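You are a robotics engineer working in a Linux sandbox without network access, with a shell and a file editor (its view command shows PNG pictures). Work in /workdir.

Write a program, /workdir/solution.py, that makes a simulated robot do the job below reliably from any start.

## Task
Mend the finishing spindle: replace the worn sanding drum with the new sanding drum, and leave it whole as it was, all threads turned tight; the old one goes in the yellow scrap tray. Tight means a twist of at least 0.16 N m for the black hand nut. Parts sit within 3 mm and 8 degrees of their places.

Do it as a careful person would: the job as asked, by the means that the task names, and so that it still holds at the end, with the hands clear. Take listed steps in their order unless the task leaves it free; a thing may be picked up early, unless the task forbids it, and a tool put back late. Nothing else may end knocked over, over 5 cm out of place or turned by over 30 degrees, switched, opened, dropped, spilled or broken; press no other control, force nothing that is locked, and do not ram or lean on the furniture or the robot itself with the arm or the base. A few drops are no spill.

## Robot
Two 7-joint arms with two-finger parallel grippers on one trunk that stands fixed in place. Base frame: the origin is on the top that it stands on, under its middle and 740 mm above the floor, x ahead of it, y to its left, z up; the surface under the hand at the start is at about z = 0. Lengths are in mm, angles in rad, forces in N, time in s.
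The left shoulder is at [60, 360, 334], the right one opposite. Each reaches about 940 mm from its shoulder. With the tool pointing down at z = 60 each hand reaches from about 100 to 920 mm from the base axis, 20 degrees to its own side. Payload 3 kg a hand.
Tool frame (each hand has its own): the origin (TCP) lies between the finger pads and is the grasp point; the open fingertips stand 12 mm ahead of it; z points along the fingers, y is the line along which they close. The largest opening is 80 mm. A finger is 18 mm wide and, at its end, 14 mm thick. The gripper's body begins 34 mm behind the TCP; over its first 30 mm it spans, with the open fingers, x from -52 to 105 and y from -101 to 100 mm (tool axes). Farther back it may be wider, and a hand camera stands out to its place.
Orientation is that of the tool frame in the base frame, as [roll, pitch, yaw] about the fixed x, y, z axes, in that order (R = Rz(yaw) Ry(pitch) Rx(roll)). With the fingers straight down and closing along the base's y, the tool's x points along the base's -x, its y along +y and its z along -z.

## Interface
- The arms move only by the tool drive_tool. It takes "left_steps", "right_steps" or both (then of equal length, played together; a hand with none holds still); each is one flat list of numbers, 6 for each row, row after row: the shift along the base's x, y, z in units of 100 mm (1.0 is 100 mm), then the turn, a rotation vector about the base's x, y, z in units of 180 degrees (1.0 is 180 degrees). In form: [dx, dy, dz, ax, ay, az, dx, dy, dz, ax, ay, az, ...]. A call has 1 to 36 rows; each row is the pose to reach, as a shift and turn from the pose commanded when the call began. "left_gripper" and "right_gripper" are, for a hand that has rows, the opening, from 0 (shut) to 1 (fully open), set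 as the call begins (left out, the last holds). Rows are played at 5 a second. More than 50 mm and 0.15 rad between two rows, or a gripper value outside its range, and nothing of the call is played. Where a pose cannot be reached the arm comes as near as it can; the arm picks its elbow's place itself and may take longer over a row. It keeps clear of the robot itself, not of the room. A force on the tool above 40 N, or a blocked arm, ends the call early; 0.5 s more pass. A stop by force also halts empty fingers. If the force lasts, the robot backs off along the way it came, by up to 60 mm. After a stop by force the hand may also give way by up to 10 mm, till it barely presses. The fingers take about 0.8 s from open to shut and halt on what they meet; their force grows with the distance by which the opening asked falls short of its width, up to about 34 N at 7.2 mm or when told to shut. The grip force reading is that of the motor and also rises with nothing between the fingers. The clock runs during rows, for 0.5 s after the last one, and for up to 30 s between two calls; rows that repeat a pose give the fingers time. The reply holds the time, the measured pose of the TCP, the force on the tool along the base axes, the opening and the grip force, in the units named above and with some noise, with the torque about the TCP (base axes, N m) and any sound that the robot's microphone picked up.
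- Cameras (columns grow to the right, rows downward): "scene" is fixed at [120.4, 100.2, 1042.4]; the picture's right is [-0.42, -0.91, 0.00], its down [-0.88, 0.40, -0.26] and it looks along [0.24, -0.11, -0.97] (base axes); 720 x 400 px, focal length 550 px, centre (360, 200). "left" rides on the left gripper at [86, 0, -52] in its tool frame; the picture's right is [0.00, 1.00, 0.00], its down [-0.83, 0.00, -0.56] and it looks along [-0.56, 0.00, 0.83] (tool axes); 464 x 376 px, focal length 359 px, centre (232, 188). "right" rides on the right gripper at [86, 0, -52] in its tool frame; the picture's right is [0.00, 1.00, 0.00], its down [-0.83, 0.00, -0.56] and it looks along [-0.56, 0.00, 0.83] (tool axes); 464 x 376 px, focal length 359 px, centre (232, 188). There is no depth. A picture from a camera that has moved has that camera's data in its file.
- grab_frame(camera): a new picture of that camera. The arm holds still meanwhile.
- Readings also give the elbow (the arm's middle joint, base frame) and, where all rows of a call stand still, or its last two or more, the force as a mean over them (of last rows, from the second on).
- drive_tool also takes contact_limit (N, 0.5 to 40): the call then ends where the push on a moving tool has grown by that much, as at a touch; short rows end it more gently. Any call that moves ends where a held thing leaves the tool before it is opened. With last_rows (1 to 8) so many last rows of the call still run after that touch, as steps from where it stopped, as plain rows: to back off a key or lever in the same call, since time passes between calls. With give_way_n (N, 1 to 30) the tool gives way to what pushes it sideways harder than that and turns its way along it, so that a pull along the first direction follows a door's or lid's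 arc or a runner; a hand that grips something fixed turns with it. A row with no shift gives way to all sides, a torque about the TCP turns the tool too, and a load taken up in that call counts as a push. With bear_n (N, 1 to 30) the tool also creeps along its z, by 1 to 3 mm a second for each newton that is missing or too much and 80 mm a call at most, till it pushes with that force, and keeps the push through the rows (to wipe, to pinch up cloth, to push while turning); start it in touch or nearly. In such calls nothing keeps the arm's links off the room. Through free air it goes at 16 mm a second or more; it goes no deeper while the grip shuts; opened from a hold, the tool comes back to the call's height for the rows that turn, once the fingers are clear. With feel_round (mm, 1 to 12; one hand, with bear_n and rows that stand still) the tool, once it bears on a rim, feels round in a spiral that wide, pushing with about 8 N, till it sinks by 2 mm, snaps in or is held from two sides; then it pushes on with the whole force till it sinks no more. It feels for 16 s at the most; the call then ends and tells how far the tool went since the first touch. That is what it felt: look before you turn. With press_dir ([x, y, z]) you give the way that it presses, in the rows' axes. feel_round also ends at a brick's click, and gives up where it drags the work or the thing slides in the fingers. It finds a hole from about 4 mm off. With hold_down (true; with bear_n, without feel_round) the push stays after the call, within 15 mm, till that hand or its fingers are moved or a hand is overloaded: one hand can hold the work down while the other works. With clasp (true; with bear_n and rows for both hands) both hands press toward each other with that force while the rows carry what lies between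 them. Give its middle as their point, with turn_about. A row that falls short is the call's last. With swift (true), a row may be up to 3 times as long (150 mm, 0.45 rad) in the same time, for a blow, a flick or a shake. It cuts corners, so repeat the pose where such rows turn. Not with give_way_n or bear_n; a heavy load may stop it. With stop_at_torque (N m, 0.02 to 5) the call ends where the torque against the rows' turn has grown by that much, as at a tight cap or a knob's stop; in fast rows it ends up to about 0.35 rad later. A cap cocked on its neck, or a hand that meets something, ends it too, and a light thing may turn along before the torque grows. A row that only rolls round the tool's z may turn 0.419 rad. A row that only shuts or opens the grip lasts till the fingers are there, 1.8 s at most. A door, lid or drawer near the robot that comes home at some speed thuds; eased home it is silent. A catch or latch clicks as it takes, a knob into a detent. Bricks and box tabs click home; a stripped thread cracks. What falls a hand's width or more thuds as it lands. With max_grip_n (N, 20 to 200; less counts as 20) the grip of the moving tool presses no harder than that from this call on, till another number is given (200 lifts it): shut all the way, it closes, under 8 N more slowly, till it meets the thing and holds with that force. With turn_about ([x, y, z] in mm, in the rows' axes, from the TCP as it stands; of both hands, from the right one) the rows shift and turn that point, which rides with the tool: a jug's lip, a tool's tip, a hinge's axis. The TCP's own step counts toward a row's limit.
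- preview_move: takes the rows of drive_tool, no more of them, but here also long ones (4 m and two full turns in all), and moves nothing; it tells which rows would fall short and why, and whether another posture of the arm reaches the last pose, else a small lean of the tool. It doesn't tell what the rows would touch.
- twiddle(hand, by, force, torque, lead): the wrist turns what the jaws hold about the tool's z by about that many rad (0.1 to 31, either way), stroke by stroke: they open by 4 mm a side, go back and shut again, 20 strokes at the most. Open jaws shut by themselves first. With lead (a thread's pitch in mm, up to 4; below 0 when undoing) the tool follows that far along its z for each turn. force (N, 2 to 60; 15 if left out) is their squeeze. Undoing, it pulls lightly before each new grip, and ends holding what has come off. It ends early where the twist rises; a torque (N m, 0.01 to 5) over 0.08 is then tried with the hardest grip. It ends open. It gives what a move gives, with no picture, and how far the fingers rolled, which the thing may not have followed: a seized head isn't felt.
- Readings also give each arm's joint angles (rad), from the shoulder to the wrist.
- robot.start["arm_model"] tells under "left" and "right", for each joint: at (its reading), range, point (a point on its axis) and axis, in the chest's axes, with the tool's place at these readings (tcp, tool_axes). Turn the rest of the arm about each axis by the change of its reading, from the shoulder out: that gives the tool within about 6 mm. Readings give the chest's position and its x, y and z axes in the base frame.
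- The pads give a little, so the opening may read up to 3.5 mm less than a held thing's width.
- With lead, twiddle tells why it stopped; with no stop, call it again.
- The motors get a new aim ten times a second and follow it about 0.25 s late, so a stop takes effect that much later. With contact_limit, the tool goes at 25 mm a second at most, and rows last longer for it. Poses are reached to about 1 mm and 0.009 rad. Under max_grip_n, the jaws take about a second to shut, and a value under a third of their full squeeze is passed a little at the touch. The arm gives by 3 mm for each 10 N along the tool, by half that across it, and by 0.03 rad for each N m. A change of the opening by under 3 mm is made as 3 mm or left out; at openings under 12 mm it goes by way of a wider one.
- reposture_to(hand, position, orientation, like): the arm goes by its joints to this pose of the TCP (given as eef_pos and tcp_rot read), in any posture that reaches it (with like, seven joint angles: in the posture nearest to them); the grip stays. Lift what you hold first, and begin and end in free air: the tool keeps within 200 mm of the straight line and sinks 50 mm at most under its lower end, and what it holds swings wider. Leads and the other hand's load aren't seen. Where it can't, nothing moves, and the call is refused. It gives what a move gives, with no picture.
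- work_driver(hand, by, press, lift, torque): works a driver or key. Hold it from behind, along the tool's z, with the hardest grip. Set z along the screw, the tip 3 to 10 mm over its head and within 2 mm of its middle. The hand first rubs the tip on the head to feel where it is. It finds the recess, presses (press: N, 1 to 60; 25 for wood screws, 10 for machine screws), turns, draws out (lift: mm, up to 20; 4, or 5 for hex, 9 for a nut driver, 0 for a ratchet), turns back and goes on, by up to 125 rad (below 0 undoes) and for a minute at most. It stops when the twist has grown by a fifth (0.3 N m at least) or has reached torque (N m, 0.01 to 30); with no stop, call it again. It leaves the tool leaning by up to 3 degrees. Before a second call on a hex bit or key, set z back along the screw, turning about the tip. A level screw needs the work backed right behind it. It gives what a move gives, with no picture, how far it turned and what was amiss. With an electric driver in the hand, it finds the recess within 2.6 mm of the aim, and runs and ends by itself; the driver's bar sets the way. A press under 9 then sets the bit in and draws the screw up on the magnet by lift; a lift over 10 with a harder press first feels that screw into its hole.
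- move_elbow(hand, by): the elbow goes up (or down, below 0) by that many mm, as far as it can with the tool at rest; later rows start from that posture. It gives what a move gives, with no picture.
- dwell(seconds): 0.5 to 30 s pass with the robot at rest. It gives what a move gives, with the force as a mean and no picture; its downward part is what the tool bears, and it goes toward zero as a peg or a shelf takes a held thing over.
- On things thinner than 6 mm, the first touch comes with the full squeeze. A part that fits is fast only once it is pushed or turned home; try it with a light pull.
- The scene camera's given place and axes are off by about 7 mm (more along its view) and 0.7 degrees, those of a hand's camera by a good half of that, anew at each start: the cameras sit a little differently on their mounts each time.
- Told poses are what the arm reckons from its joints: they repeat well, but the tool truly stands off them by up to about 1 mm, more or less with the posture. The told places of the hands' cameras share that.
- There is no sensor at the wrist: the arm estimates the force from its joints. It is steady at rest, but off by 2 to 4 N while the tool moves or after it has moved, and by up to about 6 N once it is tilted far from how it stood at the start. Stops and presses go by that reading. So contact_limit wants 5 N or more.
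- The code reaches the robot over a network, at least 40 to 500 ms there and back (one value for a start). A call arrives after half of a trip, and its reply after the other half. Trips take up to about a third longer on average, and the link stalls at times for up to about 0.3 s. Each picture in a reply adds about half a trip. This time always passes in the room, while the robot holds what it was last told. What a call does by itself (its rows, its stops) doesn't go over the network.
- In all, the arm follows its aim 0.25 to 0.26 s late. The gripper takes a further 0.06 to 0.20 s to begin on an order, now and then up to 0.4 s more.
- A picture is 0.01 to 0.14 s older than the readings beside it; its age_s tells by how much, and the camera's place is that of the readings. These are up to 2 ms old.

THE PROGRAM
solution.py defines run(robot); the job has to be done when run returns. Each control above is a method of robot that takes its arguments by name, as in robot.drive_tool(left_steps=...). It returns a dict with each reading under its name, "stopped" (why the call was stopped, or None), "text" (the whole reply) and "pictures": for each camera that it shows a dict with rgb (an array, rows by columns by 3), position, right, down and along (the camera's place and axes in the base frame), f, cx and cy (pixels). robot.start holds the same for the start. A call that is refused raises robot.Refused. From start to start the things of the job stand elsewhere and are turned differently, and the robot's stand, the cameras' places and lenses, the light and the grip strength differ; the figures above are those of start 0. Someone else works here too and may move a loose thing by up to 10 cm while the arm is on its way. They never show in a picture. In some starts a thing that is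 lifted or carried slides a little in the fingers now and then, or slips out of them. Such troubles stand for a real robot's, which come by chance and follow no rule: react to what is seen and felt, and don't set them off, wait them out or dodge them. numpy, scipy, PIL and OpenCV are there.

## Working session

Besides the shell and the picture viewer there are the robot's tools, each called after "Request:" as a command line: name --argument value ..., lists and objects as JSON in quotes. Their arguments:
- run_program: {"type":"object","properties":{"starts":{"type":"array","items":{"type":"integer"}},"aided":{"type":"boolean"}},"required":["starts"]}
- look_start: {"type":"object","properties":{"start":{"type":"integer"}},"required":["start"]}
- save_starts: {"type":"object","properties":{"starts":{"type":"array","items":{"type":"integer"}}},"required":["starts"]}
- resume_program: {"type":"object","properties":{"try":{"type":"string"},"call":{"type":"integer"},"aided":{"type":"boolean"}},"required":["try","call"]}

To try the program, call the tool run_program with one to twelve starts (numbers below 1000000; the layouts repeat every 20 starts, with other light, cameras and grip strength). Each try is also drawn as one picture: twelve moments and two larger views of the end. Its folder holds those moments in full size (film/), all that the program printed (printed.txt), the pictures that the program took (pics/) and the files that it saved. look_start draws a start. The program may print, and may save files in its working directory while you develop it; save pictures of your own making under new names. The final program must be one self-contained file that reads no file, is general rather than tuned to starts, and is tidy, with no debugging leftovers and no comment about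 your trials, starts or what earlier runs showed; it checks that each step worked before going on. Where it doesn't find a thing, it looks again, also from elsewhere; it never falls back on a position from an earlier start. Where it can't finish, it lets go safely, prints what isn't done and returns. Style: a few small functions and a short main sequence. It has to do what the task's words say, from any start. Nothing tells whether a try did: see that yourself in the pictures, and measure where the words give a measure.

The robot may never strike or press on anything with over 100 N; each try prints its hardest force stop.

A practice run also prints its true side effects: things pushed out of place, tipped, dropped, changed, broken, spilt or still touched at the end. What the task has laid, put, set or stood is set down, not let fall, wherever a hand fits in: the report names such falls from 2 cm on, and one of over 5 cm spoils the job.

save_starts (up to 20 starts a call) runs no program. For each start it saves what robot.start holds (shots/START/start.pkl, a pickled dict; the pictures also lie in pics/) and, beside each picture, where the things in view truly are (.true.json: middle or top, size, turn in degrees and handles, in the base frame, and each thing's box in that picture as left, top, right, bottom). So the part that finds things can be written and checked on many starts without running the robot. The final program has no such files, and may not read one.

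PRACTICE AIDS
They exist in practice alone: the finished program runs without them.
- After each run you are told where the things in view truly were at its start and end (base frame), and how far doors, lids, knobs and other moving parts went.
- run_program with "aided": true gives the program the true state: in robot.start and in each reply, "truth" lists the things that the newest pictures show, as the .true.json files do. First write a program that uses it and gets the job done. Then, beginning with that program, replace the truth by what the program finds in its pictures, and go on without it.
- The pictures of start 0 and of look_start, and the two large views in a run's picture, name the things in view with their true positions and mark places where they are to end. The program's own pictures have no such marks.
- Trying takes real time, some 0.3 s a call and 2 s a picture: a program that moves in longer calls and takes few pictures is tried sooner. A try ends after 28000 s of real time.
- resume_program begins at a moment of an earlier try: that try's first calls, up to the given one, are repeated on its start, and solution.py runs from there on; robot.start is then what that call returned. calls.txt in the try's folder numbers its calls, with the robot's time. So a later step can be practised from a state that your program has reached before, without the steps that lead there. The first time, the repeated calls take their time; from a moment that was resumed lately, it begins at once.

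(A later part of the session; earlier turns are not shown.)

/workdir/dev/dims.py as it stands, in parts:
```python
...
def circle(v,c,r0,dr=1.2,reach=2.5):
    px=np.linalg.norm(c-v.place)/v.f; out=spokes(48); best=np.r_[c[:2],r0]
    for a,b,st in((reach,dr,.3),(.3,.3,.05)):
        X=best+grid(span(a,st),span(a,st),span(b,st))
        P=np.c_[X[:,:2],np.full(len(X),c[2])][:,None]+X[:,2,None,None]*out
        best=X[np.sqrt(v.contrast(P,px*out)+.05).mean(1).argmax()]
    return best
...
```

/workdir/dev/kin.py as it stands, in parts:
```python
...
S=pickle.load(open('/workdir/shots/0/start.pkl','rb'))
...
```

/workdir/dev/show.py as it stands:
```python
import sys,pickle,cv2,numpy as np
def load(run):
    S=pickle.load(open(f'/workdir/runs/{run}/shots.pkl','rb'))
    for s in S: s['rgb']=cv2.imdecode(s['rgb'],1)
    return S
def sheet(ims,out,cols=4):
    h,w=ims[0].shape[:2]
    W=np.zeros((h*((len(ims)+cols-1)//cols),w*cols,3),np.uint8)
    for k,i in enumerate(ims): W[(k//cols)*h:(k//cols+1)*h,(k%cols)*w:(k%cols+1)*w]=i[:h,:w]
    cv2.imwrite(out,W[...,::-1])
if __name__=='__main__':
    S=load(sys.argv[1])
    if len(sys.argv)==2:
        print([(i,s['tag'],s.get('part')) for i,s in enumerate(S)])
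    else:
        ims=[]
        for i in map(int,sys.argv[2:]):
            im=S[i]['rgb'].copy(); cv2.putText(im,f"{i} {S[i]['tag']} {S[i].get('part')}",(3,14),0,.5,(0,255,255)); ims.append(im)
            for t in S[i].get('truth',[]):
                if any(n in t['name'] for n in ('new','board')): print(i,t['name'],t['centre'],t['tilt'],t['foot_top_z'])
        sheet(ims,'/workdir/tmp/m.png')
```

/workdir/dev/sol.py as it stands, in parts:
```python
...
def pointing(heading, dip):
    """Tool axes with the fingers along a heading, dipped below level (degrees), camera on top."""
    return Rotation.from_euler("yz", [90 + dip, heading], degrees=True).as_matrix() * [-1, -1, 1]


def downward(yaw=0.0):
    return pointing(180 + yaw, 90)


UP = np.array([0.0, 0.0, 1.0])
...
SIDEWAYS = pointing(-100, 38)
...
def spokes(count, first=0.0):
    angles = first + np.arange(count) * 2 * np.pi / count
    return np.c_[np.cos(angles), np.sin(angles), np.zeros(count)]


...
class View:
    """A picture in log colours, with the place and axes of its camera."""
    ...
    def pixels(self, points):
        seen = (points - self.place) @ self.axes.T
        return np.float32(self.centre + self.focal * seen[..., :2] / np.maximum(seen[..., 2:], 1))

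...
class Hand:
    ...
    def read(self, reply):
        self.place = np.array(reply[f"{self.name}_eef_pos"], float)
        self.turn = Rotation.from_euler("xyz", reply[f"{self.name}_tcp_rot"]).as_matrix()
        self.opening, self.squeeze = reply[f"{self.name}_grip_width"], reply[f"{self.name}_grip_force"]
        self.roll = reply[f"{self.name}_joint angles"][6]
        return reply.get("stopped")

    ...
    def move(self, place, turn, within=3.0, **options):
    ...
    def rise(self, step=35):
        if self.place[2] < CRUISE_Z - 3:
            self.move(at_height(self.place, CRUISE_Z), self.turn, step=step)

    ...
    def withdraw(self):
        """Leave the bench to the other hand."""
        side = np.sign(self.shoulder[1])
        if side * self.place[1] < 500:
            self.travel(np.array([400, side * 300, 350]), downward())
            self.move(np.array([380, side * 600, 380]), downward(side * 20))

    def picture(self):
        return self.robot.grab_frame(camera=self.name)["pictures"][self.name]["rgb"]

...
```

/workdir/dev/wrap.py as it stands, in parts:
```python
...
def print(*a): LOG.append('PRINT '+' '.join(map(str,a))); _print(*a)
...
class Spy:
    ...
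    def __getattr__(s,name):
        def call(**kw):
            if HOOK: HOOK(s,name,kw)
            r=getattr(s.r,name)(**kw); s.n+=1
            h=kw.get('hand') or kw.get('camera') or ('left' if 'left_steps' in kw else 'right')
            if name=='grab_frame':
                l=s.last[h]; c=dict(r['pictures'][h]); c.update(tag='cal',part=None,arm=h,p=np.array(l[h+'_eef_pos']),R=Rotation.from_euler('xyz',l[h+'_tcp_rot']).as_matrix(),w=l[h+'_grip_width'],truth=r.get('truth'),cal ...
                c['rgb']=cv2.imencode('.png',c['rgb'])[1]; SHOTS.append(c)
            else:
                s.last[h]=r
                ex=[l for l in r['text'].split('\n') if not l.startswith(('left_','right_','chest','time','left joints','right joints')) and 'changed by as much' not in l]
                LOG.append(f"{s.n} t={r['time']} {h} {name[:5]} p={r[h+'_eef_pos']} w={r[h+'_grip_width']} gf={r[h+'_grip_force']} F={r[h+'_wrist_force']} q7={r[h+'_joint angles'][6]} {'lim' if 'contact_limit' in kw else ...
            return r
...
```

```bash
cd /workdir; tail -1 runs/023_start15/log.txt; ls runs/023_start15/film; tail -8 runs/023_start15/calls.txt | cut -c1-300; grep -l "leant" runs/*/log.txt runs/*/printed.txt; python - <<'EOF'
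import sys; sys.path.insert(0,'/workdir/dev')
from kin import *
np.set_printoptions(precision=2,suppress=True,linewidth=200)
m=S['arm_model']['right']
for k in m: print(k,np.array(m[k]))
EOF
```

```text
299 t=732.3 right drive p=[376.8, -157.4, 319.5] w=80.1 gf=0.0 F=[-3.9, 0.2, 1.3] q7=1.473  ['the right upper arm leant on something, up to 90 N', 'hardest press of base, trunk or arm so far: 45 N', 'stops so far: 1', 'stopped in row 19 (right hand): the arm was blocked (upper arm on something outside); the commanded pose is now the measured one']
00_0s.png
01_18s.png
02_35s.png
03_175s.png
04_248s.png
05_291s.png
06_346s.png
07_405s.png
08_475s.png
09_561s.png
10_658s.png
11_733s.png
292 715.1 s drive_tool
293 718.1 s drive_tool
294 720.5 s drive_tool
295 721.7 s drive_tool
296 723.2 s drive_tool
297 725.2 s drive_tool
298 726.5 s drive_tool
299 732.3 s drive_tool
runs/023_start15/log.txt
runs/016_start15/printed.txt
at [ 0.11 -0.09  0.08  2.01  0.01  1.22  0.18]
range [[-2.86  2.86]
 [-1.73  1.73]
 [-2.86  2.86]
 [ 0.1   3.04]
 [-2.86  2.86]
 [-0.58  3.12]
 [-3.65  2.08]]
point [[  60.  -360.     0. ]
 [  60.  -360.     0. ]
 [  31.7 -363.   314.8]
 [ 112.4 -347.7  322.2]
 [ 494.7 -275.9  267.6]
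 [ 494.7 -275.9  267.6]
 [ 581.2 -259.8  160.6]]
axis [[ 0.    0.    1.  ]
 [-0.11  0.99  0.  ]
 [-0.09 -0.01  1.  ]
 [-0.19  0.98 -0.01]
 [ 0.92  0.17 -0.34]
 [-0.18  0.98  0.  ]
 [-0.    0.   -1.  ]]
slides [False False False False False False False]
tcp [ 581.2 -259.8   60.6]
tool_axes [[-1.  0.  0.]
 [ 0.  1.  0.]
 [-0.  0. -1.]]
```

View /workdir/runs/023_start15/film.png

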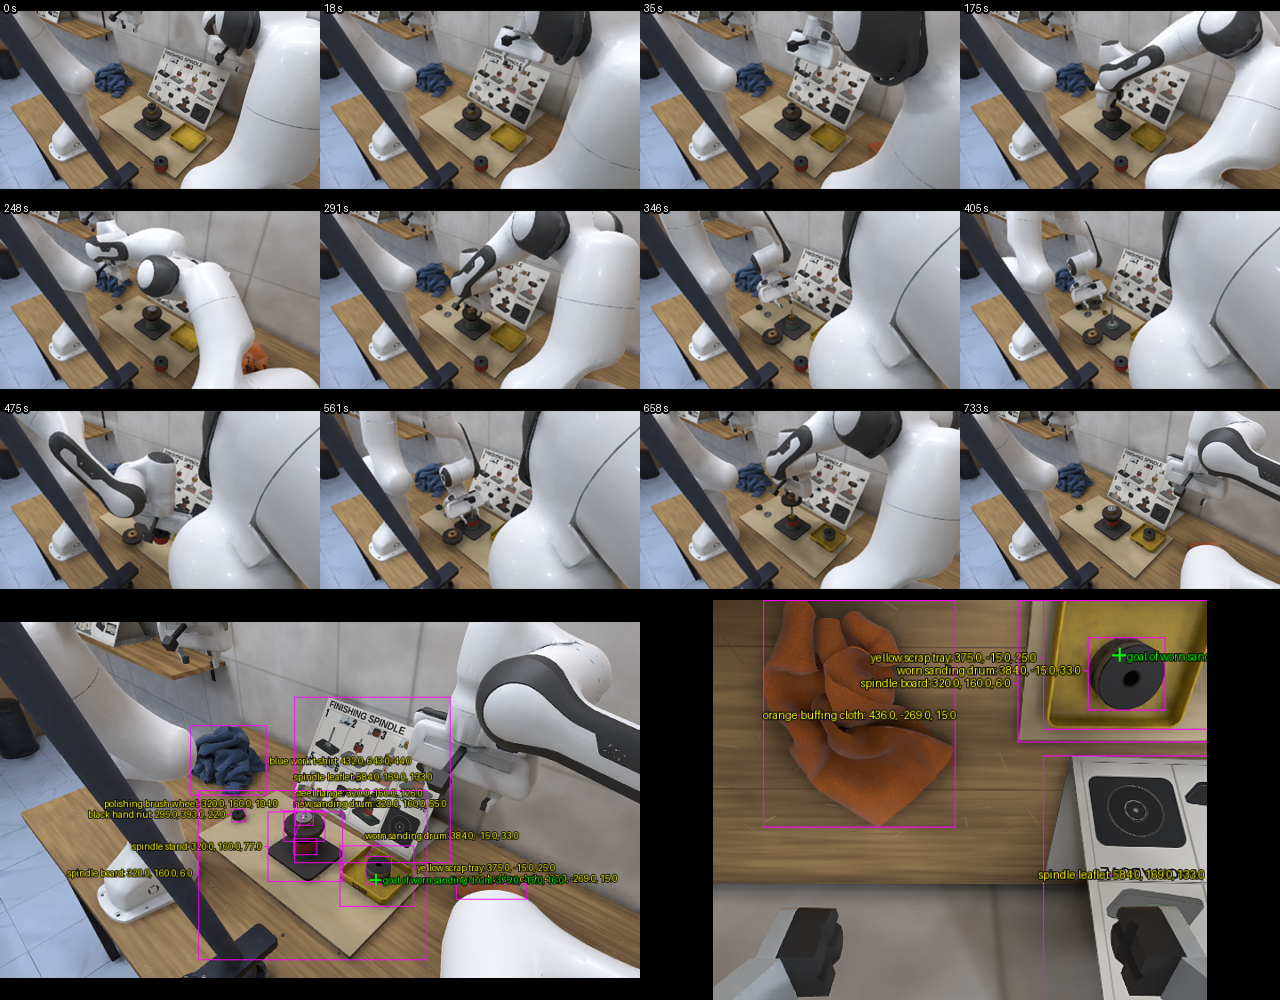

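```bash
cd /workdir; python - <<'EOF'
s=open('dev/wrap.py').read()
s=s.replace("q7={r[h+'_joint angles'][6]}","q={np.array(r[h+'_joint angles'])} el={np.array(r[h+'_elbow']).round().astype(int)}")
open('dev/wrap.py','w').write(s)
EOF
cat dev/sol.py dev/wrap.py > solution.py; grep leant runs/016_start15/printed.txt | cut -c1-600 | head -3
```

```text
[] t=443.4 left p=[436.1 348.6 128.5] z=[ 0.31  0.02 -0.95] F=[ 0.7 -3.3  4.9] T=[0.38 0.28 0.06] w=74.5 gf=0.1 q=[-0.58 -0.05  0.43  2.92 -0.82 -0.07  0.6 ] stop=stopped in row 1 (left hand): the force on the tool passed its limit at 4498 N (the readings are from after the stop); the commanded pose is now the measured one ['the left wrist leant on something, up to 113 N', 'heard: thud, thud', 'stops so far: 1, the hardest at 4498 N', 'stopped in row 1 (left hand): the force on the tool passed its limit at 4498 N (the readings are from after the stop); the commanded pose is now the measured on
```

Request:
run_program --starts '[15]' --aided true

```text
start 15: the program ran to its end; ended at 748 s after 309 calls; force stops 0; side effects: none; picture: runs/024_start15/film.png
truly, at the start (base frame, mm): new sanding drum middle [183.0, -25.0, 29.0], turned 53.0 degrees; polishing brush wheel middle [320.0, 160.0, 104.0], turned -90.0 degrees; steel flange middle [320.0, 160.0, 126.0], turned -90.0 degrees; black hand nut middle [320.0, 160.0, 141.0], turned -90.0 degrees; worn sanding drum middle [320.0, 160.0, 55.0], turned -90.0 degrees; scrap tray top [375.0, -15.0, 16.0], turned -90.0 degrees; spindle leaflet middle [584.0, 169.0, 133.0], turned -92.0 degrees; yellow scrap tray middle [375.0, -15.0, 25.0], turned -90.0 degrees; blue work t-shirt middle [432.0, 643.0, 44.0], its own corners (two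 of the hem, then the upper outer ends) [[338.0, 635.0, 4.0], [443.0, 661.0, 2.0], [351.0, 514.0, 12.0], [363.0, 702.0, 1.0]], the middle of its top edge [542.0, 611.0, 4.0], 12% lying open; orange buffing cloth middle [436.0, -269.0, 15.0], its own corners [[385.0, -249.0, 1.0], [322.0, -302.0, 12.0], [536.0, -237.0, 1.0], [494.0, -168.0, 1.0]], 30% lying open; spindle stand middle [320.0, 160.0, 77.0], turned -90.0 degrees
truly, at the end (base frame, mm): new sanding drum middle [320.0, 160.0, 55.0], turned 36.0 degrees; brass spacer middle [320.0, 160.0, 79.0], turned -76.0 degrees; polishing brush wheel middle [320.0, 160.0, 104.0], turned -89.0 degrees; steel flange middle [320.0, 160.0, 126.0], turned -88.0 degrees; black hand nut middle [295.0, 394.0, 22.0], turned 67.0 degrees; worn sanding drum middle [381.0, -13.0, 33.0], turned -80.0 degrees; scrap tray top [375.0, -15.0, 16.0], turned -90.0 degrees; yellow scrap tray middle [375.0, -15.0, 25.0], turned -90.0 degrees; orange buffing cloth middle [436.0, -269.0, 15.0], its own corners [[385.0, -249.0, 1.0], [322.0, -302.0, 12.0], [536.0, -237.0, 1.0], [494.0, -168.0, 1.0]], 30% lying open; blue work t-shirt middle [432.0, 643.0, 44.0], its own corners (two of the hem, then the upper outer ends) [[338.0, 635.0, 4.0], [443.0, 661.0, 2.0], [351.0, 514.0, 12.0], [363.0, 702.0, 1.0]], the middle of its top edge [542.0, 611.0, 4.0], 12% lying open; spindle stand middle [320.0, 160.0, 77.0], turned -90.0 degrees; spindle board middle [320.0, 160.0, 6.0], turned -90.0 degrees; spindle leaflet middle [584.0, 169.0, 133.0], turned -92.0 degrees
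flange: it slipped out of the fingers; trying again
The spindle is not mended: the right hand cannot reach [295. 394.  81.]. Not on the spindle: hand nut.
```

```bash
cd /workdir; python - <<'EOF'
import re
last=None
for l in open('runs/024_start15/log.txt'):
    m=re.match(r'(\d+) t=(\S+) (\w+) (\w+) p=(\[.*?\]) .* q=(\[.*?\]) el=(\[.*?\]) *(lim)? *(.*)',l)
    if not m:
        if 'PRINT' in l: print(l.strip())
        continue
    p=eval(m[5]); key=(m[3],round(p[0]/40),round(p[1]/40))
    if key!=last or (m[9] and 'rolled' not in m[9]): print(m[1],m[3][0],[round(v) for v in p],m[6],m[7],m[9][:150])
    last=key
EOF
```

```text
1 l [399, 300, 350] [-0.1 -0.7  0.2  2.6  0.1  1.2  0.1] [-73 336 631] 
2 l [400, 300, 350] [-0.1 -0.7  0.2  2.6  0.1  1.2  0.1] [-72 336 632] 
3 l [380, 601, 380] [-0.4 -0.5 -0.2  2.4 -0.1  1.2 -0.2] [-21 346 650] 
4 r [595, -36, 312] [ 0.5  0.3  0.1  1.8 -0.   1.1  0.6] [ 198 -283  620] 
5 r [380, 100, 380] [0.6 0.2 0.3 1.7 0.3 1.6 0.8] [ 169 -260  625] 
7 r [380, 50, 380] [0.5 0.1 0.2 1.8 0.3 1.6 0.7] [ 145 -286  640] 
9 r [380, -1, 380] [ 0.5 -0.   0.2  1.9  0.3  1.6  0.7] [ 120 -308  651] 
10 r [380, 0, 380] [ 0.5 -0.   0.2  1.9  0.3  1.6  0.7] [ 121 -307  650] 
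12 r [379, 50, 379] [0.5 0.1 0.2 1.8 0.3 1.6 0.7] [ 145 -286  641] 
13 r [380, 50, 380] [0.5 0.1 0.2 1.8 0.3 1.6 0.7] [ 145 -286  640] 
15 r [275, 47, 380] [ 0.6 -0.1  0.3  2.1  0.4  1.5  0.8] [  77 -318  657] 
21 r [314, 167, 200] [ 0.8  0.3  0.4  2.1 -0.1  0.8  1.2] [ 159 -224  614] 
32 r [294, 394, 200] [ 1.2  1.   0.2  0.9 -0.1  1.3  1.3] [163 -68 437] 
43 r [320, 160, 199] [ 0.5  0.3  0.7  2.1 -0.3  0.8  1.3] [ 183 -240  612] 
53 r [295, 320, 199] [ 0.8  0.7  0.6  1.4 -0.4  1.1  1.5] [ 210 -136  518] 
63 r [320, 160, 200] [ 0.5  0.3  0.6  2.1 -0.3  0.8  1.3] [ 182 -240  612] 
73 r [202, 170, 200] [ 0.6  0.2  0.7  2.2 -0.2  0.8  1.5] [ 142 -240  626] 
82 r [400, -301, 350] [ 0.2 -0.7 -0.   2.6 -0.   1.2  0.2] [ -67 -384  634] 
83 r [400, -299, 349] [ 0.2 -0.7 -0.   2.6 -0.   1.2  0.2] [ -65 -385  635] 
84 r [379, -601, 380] [-0.2 -0.5 -0.4  2.4 -0.2  1.2 -0.1] [ -41 -377  644] 
85 l [380, 600, 380] [-0.4 -0.5 -0.2  2.4 -0.1  1.2 -0.2] [-21 346 650] 
86 l [380, 100, 380] [ 0.1 -0.2  0.4  2.1  0.3  1.7  0.4] [ 66 324 659] 
88 l [380, 50, 380] [ 0.1 -0.1  0.5  2.   0.3  1.6  0.5] [ 91 316 656] 
90 l [380, -1, 380] [ 0.2 -0.   0.6  1.9  0.3  1.6  0.7] [120 307 651] 
94 l [328, 212, 200] [-0.1 -0.4  0.2  2.9  1.1  1.1  0.6] [ 17 341 657] 
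100 l [321, 164, 89] [0.  0.1 0.3 2.8 1.5 0.9 0.3] [167 334 642] 
104 l [366, 269, 200] [-0.2 -0.3  0.1  2.8  1.   1.2  0.6] [ 61 355 661] 
110 l [375, 319, 200] [-0.3 -0.2  0.   2.8  0.8  1.2  0.6] [ 78 365 660] 
116 l [329, 213, 200] [-0.1 -0.4  0.2  2.9  1.1  1.1  0.6] [ 19 344 658] 
121 l [320, 164, 66] [0.  0.2 0.3 2.8 1.6 0.9 0.2] [198 333 629] 
125 l [365, 344, 201] [-0.3 -0.2 -0.   2.7  0.8  1.3  0.5] [ 76 369 660] 
131 l [373, 394, 199] [-0.4 -0.1 -0.1  2.7  0.7  1.3  0.5] [ 98 385 657] 
137 l [364, 340, 200] [-0.1 -0.6  0.3  3.   0.2  0.7 -0.1] [-37 326 644] 
139 l [365, 341, 92] [-0.2 -0.1  0.3  3.   0.1  0.2 -0. ] [112 345 656] 
141 l [364, 339, 92] [-0.2 -0.1  0.3  3.   0.1  0.2 -0. ] [113 345 656] 
143 l [364, 340, 42] [-0.1  0.2  0.   3.  -0.4  0.   0.4] [194 369 632] 
144 l [364, 339, 42] [-0.1  0.2  0.   3.  -0.4  0.   0.4] [194 369 632] 
147 l [372, -10, 200] [-0.3  0.   1.1  2.4 -0.   0.7  0.9] [122 299 649] 
155 l [372, -159, 379] [ 0.1  0.5  1.   1.5 -0.   1.6  1.1] [247 264 584] 
158 l [379, -12, 200] [-0.1  0.1  1.   2.4 -0.1  0.7  0.9] [130 299 647] 
159 l [381, -12, 70] [ 0.1  0.5  0.7  2.4 -0.6  0.5  1.3] [250 286 589] 
166 l [380, -13, 192] [-0.1  0.1  1.   2.4 -0.1  0.7  0.9] [141 301 645] 
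167 l [381, -12, 192] [-0.1  0.1  1.   2.4 -0.1  0.7  0.9] [142 301 645] 
171 l [183, -23, 200] [ 0.2 -0.4  1.1  2.7  0.5  0.8  1.2] [-48 310 638] 
181 l [364, 341, 200] [-0.3 -0.6  0.4  3.   0.3  0.7 -0.2] [-38 300 640] 
191 l [329, 213, 199] [-0.2 -0.4  0.3  2.9  1.2  1.2  0.6] [ 17 327 656] 
197 l [373, 393, 200] [-0.5 -0.1  0.   2.7  0.7  1.3  0.5] [100 381 658] 
202 l [365, 345, 40] [-0.4  0.3  0.1  2.6  1.   1.   0.2] [233 425 603] 
205 l [320, 163, 200] [-0.1 -0.4  0.4  2.9  1.3  1.1  0.7] [  7 324 654] 
209 l [329, 213, 200] [-0.2 -0.4  0.3  2.9  1.2  1.2  0.6] [ 16 330 656] 
218 l [375, 318, 200] [-0.4 -0.2  0.1  2.8  0.9  1.3  0.5] [ 79 358 660] 
223 l [365, 268, 28] [-0.3  0.4  0.2  2.7  1.2  0.9  0.1] [250 398 597] 
227 l [321, 164, 200] [-0.1 -0.4  0.4  2.9  1.3  1.1  0.7] [  7 323 654] 
232 l [330, 213, 200] [-0.2 -0.4  0.3  2.9  1.2  1.2  0.6] [ 16 329 656] 
236 l [401, 300, 350] [-0.2 -0.7  0.4  2.6  0.2  1.2 -0. ] [-74 299 626] 
238 l [380, 600, 380] [-0.6 -0.5 -0.1  2.4 -0.   1.2 -0.3] [ -5 322 652] 
239 r [379, -600, 380] [-0.2 -0.5 -0.4  2.4 -0.2  1.2 -0.1] [ -41 -377  644] 
240 r [320, 161, 200] [ 0.5  0.3  0.6  2.1 -0.3  0.8  1.3] [ 182 -239  612] 
246 r [202, 171, 200] [ 0.6  0.2  0.7  2.2 -0.2  0.8  1.5] [ 140 -238  626] 
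254 r [321, 159, 200] [ 0.5  0.3  0.6  2.1 -0.2  0.8  1.3] [ 179 -239  613] 
266 r [293, 319, 200] [ 0.8  0.7  0.5  1.4 -0.4  1.1  1.4] [ 204 -135  522] 
274 r [293, 319, 166] [ 0.8  0.8  0.6  1.5 -0.5  1.   1.5] [ 226 -135  503] ['heard: thud', 'stopped in row 13 (right hand): the held thing left the tool; the commanded pose is now the measured one']
PRINT flange: it slipped out of the fingers; trying again
278 r [320, 160, 200] [ 0.4  0.4  0.8  2.1 -0.3  0.8  1.3] [ 196 -248  609] 
284 r [293, 319, 199] [ 0.7  0.8  0.7  1.4 -0.5  1.1  1.5] [ 221 -141  515] 
292 r [319, 160, 199] [ 0.4  0.4  0.8  2.1 -0.4  0.8  1.4] [ 198 -247  608] 
303 r [295, 394, 200] [ 0.9  1.1  0.8  0.8 -0.7  1.4  1.5] [203 -78 417] 
304 r [295, 394, 171] [ 0.8  1.4  1.3  0.8 -1.2  1.5  1.6] [225 -81 376] ['right hand out of reach, approached as far as the arm can: row 2 (row 2: the arm would meet the other arm; short by 30.0 mm and 0.0 rad)']
305 r [295, 394, 171] [ 0.8  1.4  1.3  0.8 -1.2  1.5  1.6] [224 -81 376] ['right hand out of reach, approached as far as the arm can: row 1 (row 1: the arm would meet the other arm; short by 30.0 mm and 0.0 rad)']
PRINT The spindle is not mended: the right hand cannot reach [295. 394.  81.]. Not on the spindle: hand nut.
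306 l [380, 600, 380] [-0.6 -0.5 -0.1  2.4 -0.   1.2 -0.3] [ -5 322 652] 
307 r [295, 394, 171] [ 0.8  1.4  1.3  0.8 -1.2  1.5  1.6] [225 -81 376] 
309 r [375, -146, 317] [-1.1  1.4  2.1  2.5 -1.1  1.7  1.5] [ 265 -600  419] ['the right upper arm leant on something, up to 58 N', 'hardest press of base, trunk or arm so far: 56 N', 'stops so far: 1', 'stopped in row 18 (righ
```

```bash
cd /workdir; cp dev/sol.py solution.py; cat >> solution.py <<'EOF'

def run(robot):
    import pickle
    np.set_printoptions(precision=2,suppress=True,linewidth=200)
    def show(r,h,tag):
        ex=[l for l in r['text'].split('\n') if not l.startswith(('left_','right_','chest','time','left joints','right joints')) and 'changed by as much' not in l]
        print(tag,r['time'],h,r[h+'_eef_pos'],np.array(r[h+'_joint angles']),np.array(r[h+'_elbow']).round(),str(ex)[:200])
    left,right=Hand(robot,'left'),Hand(robot,'right')
    def up(h,by=200):
        try: r=robot.move_elbow(hand=h.name,by=by); h.read(r); show(r,h.name,'elbow')
        except robot.Refused as e: print('refused',e)
    def st(h): show(robot.dwell(seconds=.5),h.name,'at')
    ims=[]
    for h,s in((right,-1),(left,1)):
        h.move(np.array([380,s*330,450.]),pointing(s*90+180,90)); 
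        try:
            h.move(np.array([330,s*380,480.]),pointing(s*90+180,120)); ims.append(h.picture())
            h.move(np.array([330,s*380,480.]),pointing(s*60+180,130)); ims.append(h.picture())
        except Exception as e: print(e)
        h.move(np.array([400,s*300,350.]),downward())
    cv2.imwrite('room.png',np.hstack(ims)[::-1,::-1,::-1])
    left.withdraw(); up(left)
    for p in ((320,160,200),(295,394,200),(320,160,200),(295,394,200)):
        right.move(np.array(p,float),downward()); st(right); up(right)
    up(right)
    right.move(np.array([295,394,80.]),downward()); st(right); right.rise()
    right.withdraw(); st(right); up(right)
    for p,T in (((329,213,200),SIDEWAYS),((373,393,200),SIDEWAYS),((365,340,200),downward()),((375,-15,200),downward()),((183,-25,200),downward(20))):
        left.move(np.array(p,float),T); st(left); up(left)
EOF
```

```text
(no output)
```

Request:
run_program --starts '[15]' --aided true

```text
start 15: the program ran to its end; ended at 104 s after 52 calls; force stops 0; side effects: none; picture: runs/025_start15/film.png
truly, at the start (base frame, mm): new sanding drum middle [183.0, -25.0, 29.0], turned 53.0 degrees; polishing brush wheel middle [320.0, 160.0, 104.0], turned -90.0 degrees; steel flange middle [320.0, 160.0, 126.0], turned -90.0 degrees; black hand nut middle [320.0, 160.0, 141.0], turned -90.0 degrees; worn sanding drum middle [320.0, 160.0, 55.0], turned -90.0 degrees; scrap tray top [375.0, -15.0, 16.0], turned -90.0 degrees; spindle leaflet middle [584.0, 169.0, 133.0], turned -92.0 degrees; yellow scrap tray middle [375.0, -15.0, 25.0], turned -90.0 degrees; blue work t-shirt middle [432.0, 643.0, 44.0], its own corners (two of the hem, then the upper outer ends) [[338.0, 635.0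, 4.0], [443.0, 661.0, 2.0], [351.0, 514.0, 12.0], [363.0, 702.0, 1.0]], the middle of its top edge [542.0, 611.0, 4.0], 12% lying open; orange buffing cloth middle [436.0, -269.0, 15.0], its own corners [[385.0, -249.0, 1.0], [322.0, -302.0, 12.0], [536.0, -237.0, 1.0], [494.0, -168.0, 1.0]], 30% lying open; spindle stand middle [320.0, 160.0, 77.0], turned -90.0 degrees
truly, at the end (base frame, mm): new sanding drum middle [183.0, -25.0, 29.0], turned 53.0 degrees; spindle stand middle [320.0, 160.0, 77.0], turned -90.0 degrees; spindle board middle [320.0, 160.0, 6.0], turned -90.0 degrees
68. 434.] ['right hand out of reach, approached as far as the arm can: row 1']
at 47.9 right [319.6, 159.8, 199.8] [ 0.87  0.27  0.24  2.09 -0.1   0.79  1.17] [ 148. -224.  617.] []
elbow 49.1 right [319.6, 159.8, 199.8] [ 0.87  0.27  0.24  2.09 -0.1   0.79  1.17] [ 148. -224.  617.] ['right hand out of reach, approached as far as the arm can: row 1']
at 53.1 right [295.5, 393.9, 200.0] [ 1.16  1.01  0.22  0.85 -0.19  1.29  1.33] [168. -68. 434.] []
elbow 54.4 right [295.5, 393.8, 199.9] [ 1.16  1.01  0.22  0.85 -0.19  1.29  1.33] [168. -68. 434.] ['right hand out of reach, approached as far as the arm can: row 1']
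elbow 55.6 right [295.5, 393.8, 199.9] [ 1.16  1.01  0.22  0.85 -0.19  1.29  1.33] [168. -68. 434.] ['right hand out of reach, approached as far as the arm can: row 1']
at 59.7 right [295.2, 393.7, 79.9] [ 0.96  1.25  0.65  0.87 -0.67  1.18  1.48] [203. -69. 371.] []
at 73.0 right [379.9, -600.0, 379.7] [-0.51 -0.49 -0.12  2.44 -0.07  1.19 -0.24] [ -13. -331.  651.] []
elbow 74.2 right [379.9, -600.0, 379.7] [-0.51 -0.49 -0.12  2.44 -0.07  1.19 -0.24] [ -13. -331.  651.] ['right hand out of reach, approached as far as the arm can: row 1']
at 79.5 left [328.6, 213.1, 200.2] [-0.03 -0.39  0.11  2.94  1.12  1.11  0.66] [ 16. 350. 657.] []
elbow 80.8 left [328.6, 213.1, 200.2] [-0.03 -0.39  0.11  2.94  1.12  1.11  0.66] [ 16. 350. 657.] ['left hand out of reach, approached as far as the arm can: row 1']
at 84.7 left [373.7, 393.0, 200.4] [-0.31 -0.12 -0.18  2.65  0.68  1.33  0.5 ] [ 97. 387. 657.] []
elbow 86.0 left [373.7, 393.0, 200.4] [-0.31 -0.12 -0.18  2.65  0.68  1.33  0.5 ] [ 97. 387. 657.] ['left hand out of reach, approached as far as the arm can: row 1']
at 91.0 left [365.4, 340.0, 199.7] [-0.13 -0.55  0.24  2.98  0.2   0.71 -0.07] [-35. 328. 645.] []
elbow 92.3 left [365.4, 340.0, 199.7] [-0.13 -0.55  0.24  2.98  0.2   0.71 -0.07] [-35. 328. 645.] ['left hand out of reach, approached as far as the arm can: row 1']
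at 97.2 left [373.9, -14.8, 200.6] [ 0.07  0.04  0.8   2.42 -0.04  0.7   0.9 ] [124. 296. 648.] []
elbow 98.6 left [373.9, -14.7, 200.6] [ 0.07  0.04  0.8   2.42 -0.04  0.7   0.9 ] [124. 296. 648.] ['left hand out of reach, approached as far as the arm can: row 1']
at 102.4 left [183.6, -25.2, 199.9] [ 0.32 -0.35  0.99  2.67  0.45  0.72  1.28] [-24. 315. 646.] []
elbow 103.9 left [183.7, -25.2, 199.9] [ 0.47 -0.29  0.83  2.68  0.34  0.69  1.36] [ -2. 323. 653.] ['left hand out of reach, approached as far as the arm can: row 1']
```

```bash
cd /workdir; head -5 runs/025_start15/printed.txt | cut -c1-250
```

```text
elbow 30.8 left [379.9, 600.6, 379.8] [-0.43 -0.5  -0.19  2.44 -0.1   1.19 -0.22] [-19. 341. 650.] ['left hand out of reach, approached as far as the arm can: row 1']
at 36.6 right [319.9, 159.9, 200.2] [ 1.11  0.26 -0.    2.09  0.    0.79  1.1 ] [ 132. -215.  618.] []
elbow 37.9 right [319.9, 159.9, 200.2] [ 1.11  0.26 -0.    2.09  0.    0.79  1.1 ] [ 132. -215.  618.] ['right hand out of reach, approached as far as the arm can: row 1']
at 42.6 right [295.1, 394.3, 200.1] [ 1.16  1.01  0.22  0.85 -0.19  1.29  1.33] [167. -68. 434.] []
elbow 43.8 right [295.1, 394.3, 200.1] [ 1.16  1.01  0.22  0.85 -0.19  1.29  1.33] [167. -68. 434.] ['right hand out of reach, approached as far as the arm can: row 1']
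```

View /workdir/runs/025_start15/room.png

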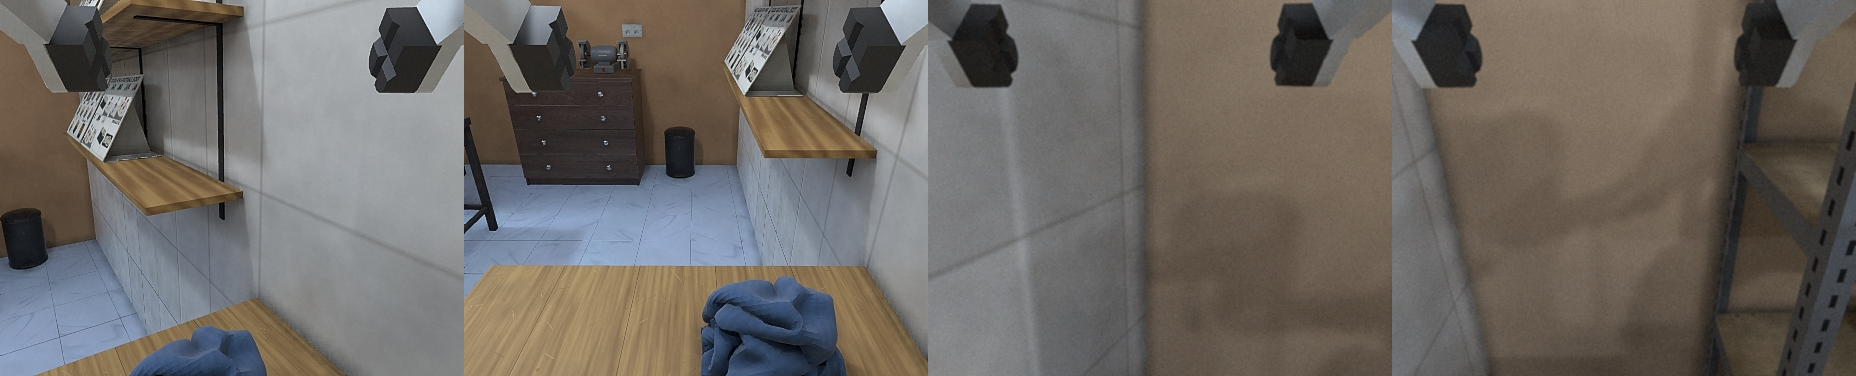

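```bash
cd /workdir; cp dev/sol.py solution.py; cat >> solution.py <<'EOF'

def run(robot):
    np.set_printoptions(precision=2,suppress=True,linewidth=200)
    def show(r,h,tag):
        ex=[l for l in r['text'].split('\n') if not l.startswith(('left_','right_','chest','time','left joints','right joints')) and 'changed by as much' not in l]
        print(tag,r['time'],r[h+'_eef_pos'],np.array(r[h+'_joint angles']),np.array(r[h+'_elbow']).round(),str(ex)[-30:])
    left,right=Hand(robot,'left'),Hand(robot,'right')
    def up(h,by=200):
        r=robot.move_elbow(hand=h.name,by=by); h.read(r); show(r,h.name,'elbow')
    def st(h): show(robot.dwell(seconds=.5),h.name,'at')
    left.move(np.array([400,400,380.]),downward()); left.move(np.array([380,720,380.]),downward(20))
    right.move(np.array([320,160,200.]),downward())
    for i in range(6): right.move(np.array([320,160,200.+40*(i%2)]),downward(),step=3)
    st(right)
    for k in range(3):
        right.move(np.array([295,394,200.]),downward()); st(right); up(right)
        right.move(np.array([295,394,81.]),downward()); right.move(np.array([295,394,45.]),downward(),step=4); st(right)
        right.rise(step=12); st(right)
        if k==2: up(right)
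        right.move(np.array([320,160,200.]),downward()); st(right)
        if k: up(right)
EOF
```

```text
(no output)
```

Request:
run_program --starts '[15]' --aided true

```text
start 15: the program crashed; ended at 39 s after 14 calls; force stops 0; side effects: none; picture: runs/026_start15/film.png
truly, at the start (base frame, mm): new sanding drum middle [183.0, -25.0, 29.0], turned 53.0 degrees; polishing brush wheel middle [320.0, 160.0, 104.0], turned -90.0 degrees; steel flange middle [320.0, 160.0, 126.0], turned -90.0 degrees; black hand nut middle [320.0, 160.0, 141.0], turned -90.0 degrees; worn sanding drum middle [320.0, 160.0, 55.0], turned -90.0 degrees; scrap tray top [375.0, -15.0, 16.0], turned -90.0 degrees; spindle leaflet middle [584.0, 169.0, 133.0], turned -92.0 degrees; yellow scrap tray middle [375.0, -15.0, 25.0], turned -90.0 degrees; blue work t-shirt middle [432.0, 643.0, 44.0], its own corners (two of the hem, then the upper outer ends) [[338.0, 635.0, 4.0], [443.0, 661.0, 2.0], [351.0, 514.0, 12.0], [363.0, 702.0, 1.0]], the middle of its top edge [542.0, 611.0, 4.0], 12% lying open; orange buffing cloth middle [436.0, -269.0, 15.0], its own corners [[385.0, -249.0, 1.0], [322.0, -302.0, 12.0], [536.0, -237.0, 1.0], [494.0, -168.0, 1.0]], 30% lying open; spindle stand middle [320.0, 160.0, 77.0], turned -90.0 degrees
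truly, at the end (base frame, mm): new sanding drum middle [183.0, -25.0, 29.0], turned 53.0 degrees; polishing brush wheel middle [320.0, 160.0, 104.0], turned -90.0 degrees; steel flange middle [320.0, 160.0, 126.0], turned -90.0 degrees; black hand nut middle [320.0, 160.0, 141.0], turned -90.0 degrees; worn sanding drum middle [320.0, 160.0, 55.0], turned -90.0 degrees; scrap tray top [375.0, -15.0, 16.0], turned -90.0 degrees; spindle stand middle [320.0, 160.0, 77.0], turned -90.0 degrees; spindle board middle [320.0, 160.0, 6.0], turned -90.0 degrees; blue work t-shirt middle [432.0, 643.0, 44.0], its own corners (two of the hem, then the upper outer ends) [[338.0, 635.0, 4.0], [443.0, 661.0, 2.0], [351.0, 514.0, 12.0], [363.0, 702.0, 1.0]], the middle of its top edge [542.0, 611.0, 4.0], 12% lying open; spindle leaflet middle [584.0, 169.0, 133.0], turned -92.0 degrees
at 30.8 [320.2, 159.6, 240.1] [ 0.8   0.21  0.32  2.06 -0.09  0.89  1.17] [ 141. -240.  627.] []
at 35.5 [294.6, 394.4, 200.1] [ 1.04  1.06  0.5   0.84 -0.45  1.33  1.41] [184. -72. 427.] []
elbow 36.8 [294.6, 394.4, 200.0] [ 1.04  1.06  0.5   0.84 -0.45  1.33  1.41] [184. -72. 427.] as far as the arm can: row 1']
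Traceback (most recent call last):
  File "solution.py", line 659, in run
    right.move(np.array([295,394,81.]),downward()); right.move(np.array([295,394,45.]),downward(),step=4); st(right)
    ~~~~~~~~~~^^^^^^^^^^^^^^^^^^^^^^^^^^^^^^^^^^^^
  File "solution.py", line 302, in move
    raise Setback(f"the {self.name} hand met something")
<run_path>.Setback: the right hand met something
```

```bash
cd /workdir; cp dev/sol.py solution.py; cat >> solution.py <<'EOF'

def run(robot):
    np.set_printoptions(precision=2,suppress=True,linewidth=200)
    r=robot.start; print(r['text'][-900:])
EOF
cat runs/026_start15/calls.txt | tail -4
```

```text
11 34.0 s drive_tool
12 35.5 s dwell
13 36.8 s move_elbow
14 39.0 s drive_tool
```

Request:
resume_program --try "026_start15" --call 14 --aided true

```text
start 15: the program ran to its end; ended at 39 s after 0 calls; force stops 0; side effects: none; picture: runs/027_start15/film.png
truly, at the start (base frame, mm): new sanding drum middle [183.0, -25.0, 29.0], turned 53.0 degrees; polishing brush wheel middle [320.0, 160.0, 104.0], turned -90.0 degrees; steel flange middle [320.0, 160.0, 126.0], turned -90.0 degrees; black hand nut middle [320.0, 160.0, 141.0], turned -90.0 degrees; worn sanding drum middle [320.0, 160.0, 55.0], turned -90.0 degrees; scrap tray top [375.0, -15.0, 16.0], turned -90.0 degrees; spindle leaflet middle [584.0, 169.0, 133.0], turned -92.0 degrees; yellow scrap tray middle [375.0, -15.0, 25.0], turned -90.0 degrees; blue work t-shirt middle [432.0, 643.0, 44.0], its own corners (two of the hem, then the upper outer ends) [[338.0, 635.0, 4.0], [443.0, 661.0, 2.0], [351.0, 514.0, 12.0], [363.0, 702.0, 1.0]], the middle of its top edge [542.0, 611.0, 4.0], 12% lying open; orange buffing cloth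 middle [436.0, -269.0, 15.0], its own corners [[385.0, -249.0, 1.0], [322.0, -302.0, 12.0], [536.0, -237.0, 1.0], [494.0, -168.0, 1.0]], 30% lying open; spindle stand middle [320.0, 160.0, 77.0], turned -90.0 degrees
truly, at the end (base frame, mm): new sanding drum middle [183.0, -25.0, 29.0], turned 53.0 degrees; polishing brush wheel middle [320.0, 160.0, 104.0], turned -90.0 degrees; steel flange middle [320.0, 160.0, 126.0], turned -90.0 degrees; black hand nut middle [320.0, 160.0, 141.0], turned -90.0 degrees; worn sanding drum middle [320.0, 160.0, 55.0], turned -90.0 degrees; scrap tray top [375.0, -15.0, 16.0], turned -90.0 degrees; spindle stand middle [320.0, 160.0, 77.0], turned -90.0 degrees; spindle board middle [320.0, 160.0, 6.0], turned -90.0 degrees; blue work t-shirt middle [432.0, 643.0, 44.0], its own corners (two of the hem, then the upper outer ends) [[338.0, 635.0, 4.0], [443.0, 661.0, 2.0], [351.0, 514.0, 12.0], [363.0, 702.0, 1.0]], the middle of its top edge [542.0, 611.0, 4.0], 12% lying open; spindle leaflet middle [584.0, 169.0, 133.0], turned -92.0 degrees
[380.3, 719.6, 380.4]
left_tcp_rot: [-3.142, 0.002, -2.794]
left_wrist_force: [-1.7, -0.7, -0.5]
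left_torque: [-0.02, 0.07, 0.12]
left_grip_width: 80.1
left_grip_force: 0.1
left_joint angles: [-0.442, -0.251, -0.372, 2.203, -0.098, 1.175, -0.417]
left_elbow: [42.9, 384.9, 658.8]
right_eef_pos: [285.3, 394.3, 192.1]
right_tcp_rot: [-3.122, -0.01, -3.119]
right_wrist_force: [-1.4, -0.6, 2.0]
right_torque: [-0.02, -0.1, -0.07]
right_grip_width: 80.1
right_grip_force: 0.1
right_joint angles: [0.969, 1.129, 0.716, 0.81, -0.642, 1.391, 1.452]
right_elbow: [192.1, -71.9, 413.0]
right joints allow a turn about the tool's z of: [0.349, -5.061]
the right forearm leant on something, up to 30 N
chest position: [-0.0, 0.0, 334.0]
chest axes: [[1.0, 0.0, 0.0], [0.0, 1.0, 0.0], [0.0, 0.0, 1.0]]
stops so far: 1
stopped in row 2 (left hand): the arm was blocked; the commanded pose is now the measured one
```

```bash
cd /workdir; grep -E "SEE|CAL" runs/024_start15/log.txt | cut -c1-150 | grep -E "tray|CAL|stand|tip"; cat > dev/show2.py <<'EOF'
import sys; sys.path.insert(0,'/workdir/dev')
from show import *
import sol
from sol import *
TH={t.name:t for t in vars(sol).values() if isinstance(t,Thing)}
def draw(s):
    im=s['rgb'].copy()
    if s.get('found') is not None:
        v=View(None,s['f'],np.array([s['cx'],s['cy']])-.5,s['vplace'],s['vaxes']); t=TH[s['part']]
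        for u in v.pixels(s['found']+spokes(24)*t.radius*(np.cos(np.pi/t.corners) if t.corners else 1)+t.wall[1]*UP): cv2.circle(im,tuple(np.round(u).astype(int).tolist()),1,(0,255,0),-1)
    cv2.putText(im,f"{s['tag']} {s.get('part')} {s.get('score',0):.2f}",(3,14),0,.5,(0,255,255)); return im
if __name__=='__main__':
    ims=[]
    for a in sys.argv[1:]:
        if '_' in a: S=load(a)
        else: ims.append(draw(S[int(a)]))
    sheet(ims,'/workdir/tmp/m.png',min(4,len(ims)))
EOF
python dev/show2.py 024_start15 3 20 21 23 023_start0 21 23 32 26 && echo ok
```

```text
  CAL [  8.2  -5.6 -10.1]
  SEE #3 search spindle stand like 1.00 at [315.1 166.8  12. ] err [-4.9  6.8] true ([320.0, 160.0, 77.0], 0)
  SEE #4 search scrap tray like 0.94 at [371.6  -9.   12. ] err [-3.4  6. ] true ([375.0, -15.0, 25.0], 0)
  CAL [ 0.7  2.3 -6.3]
  SEE #20 near scrap tray like 0.86 at [383.5 -18.4  12. ] err [ 8.5 -3.4] true ([375.0, -15.0, 25.0], 0)
  SEE #21 search scrap tray like 0.57 at None err None true ([375.0, -15.0, 25.0], 0)
  SEE #22 search scrap tray like 1.00 at [380.5 -12.4  12. ] err [5.5 2.6] true ([375.0, -15.0, 25.0], 0)
  SEE #24 near scrap tray like 0.79 at [380.9 -14.5  12. ] err [5.9 0.5] true ([375.0, -15.0, 25.0], 0)
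  SEE #27 near shaft's tip like 1.00 at [319.7 160.3 141. ] err [-0.3  0.3] true ([320.0, 160.0, 77.0], 0)
ok
```

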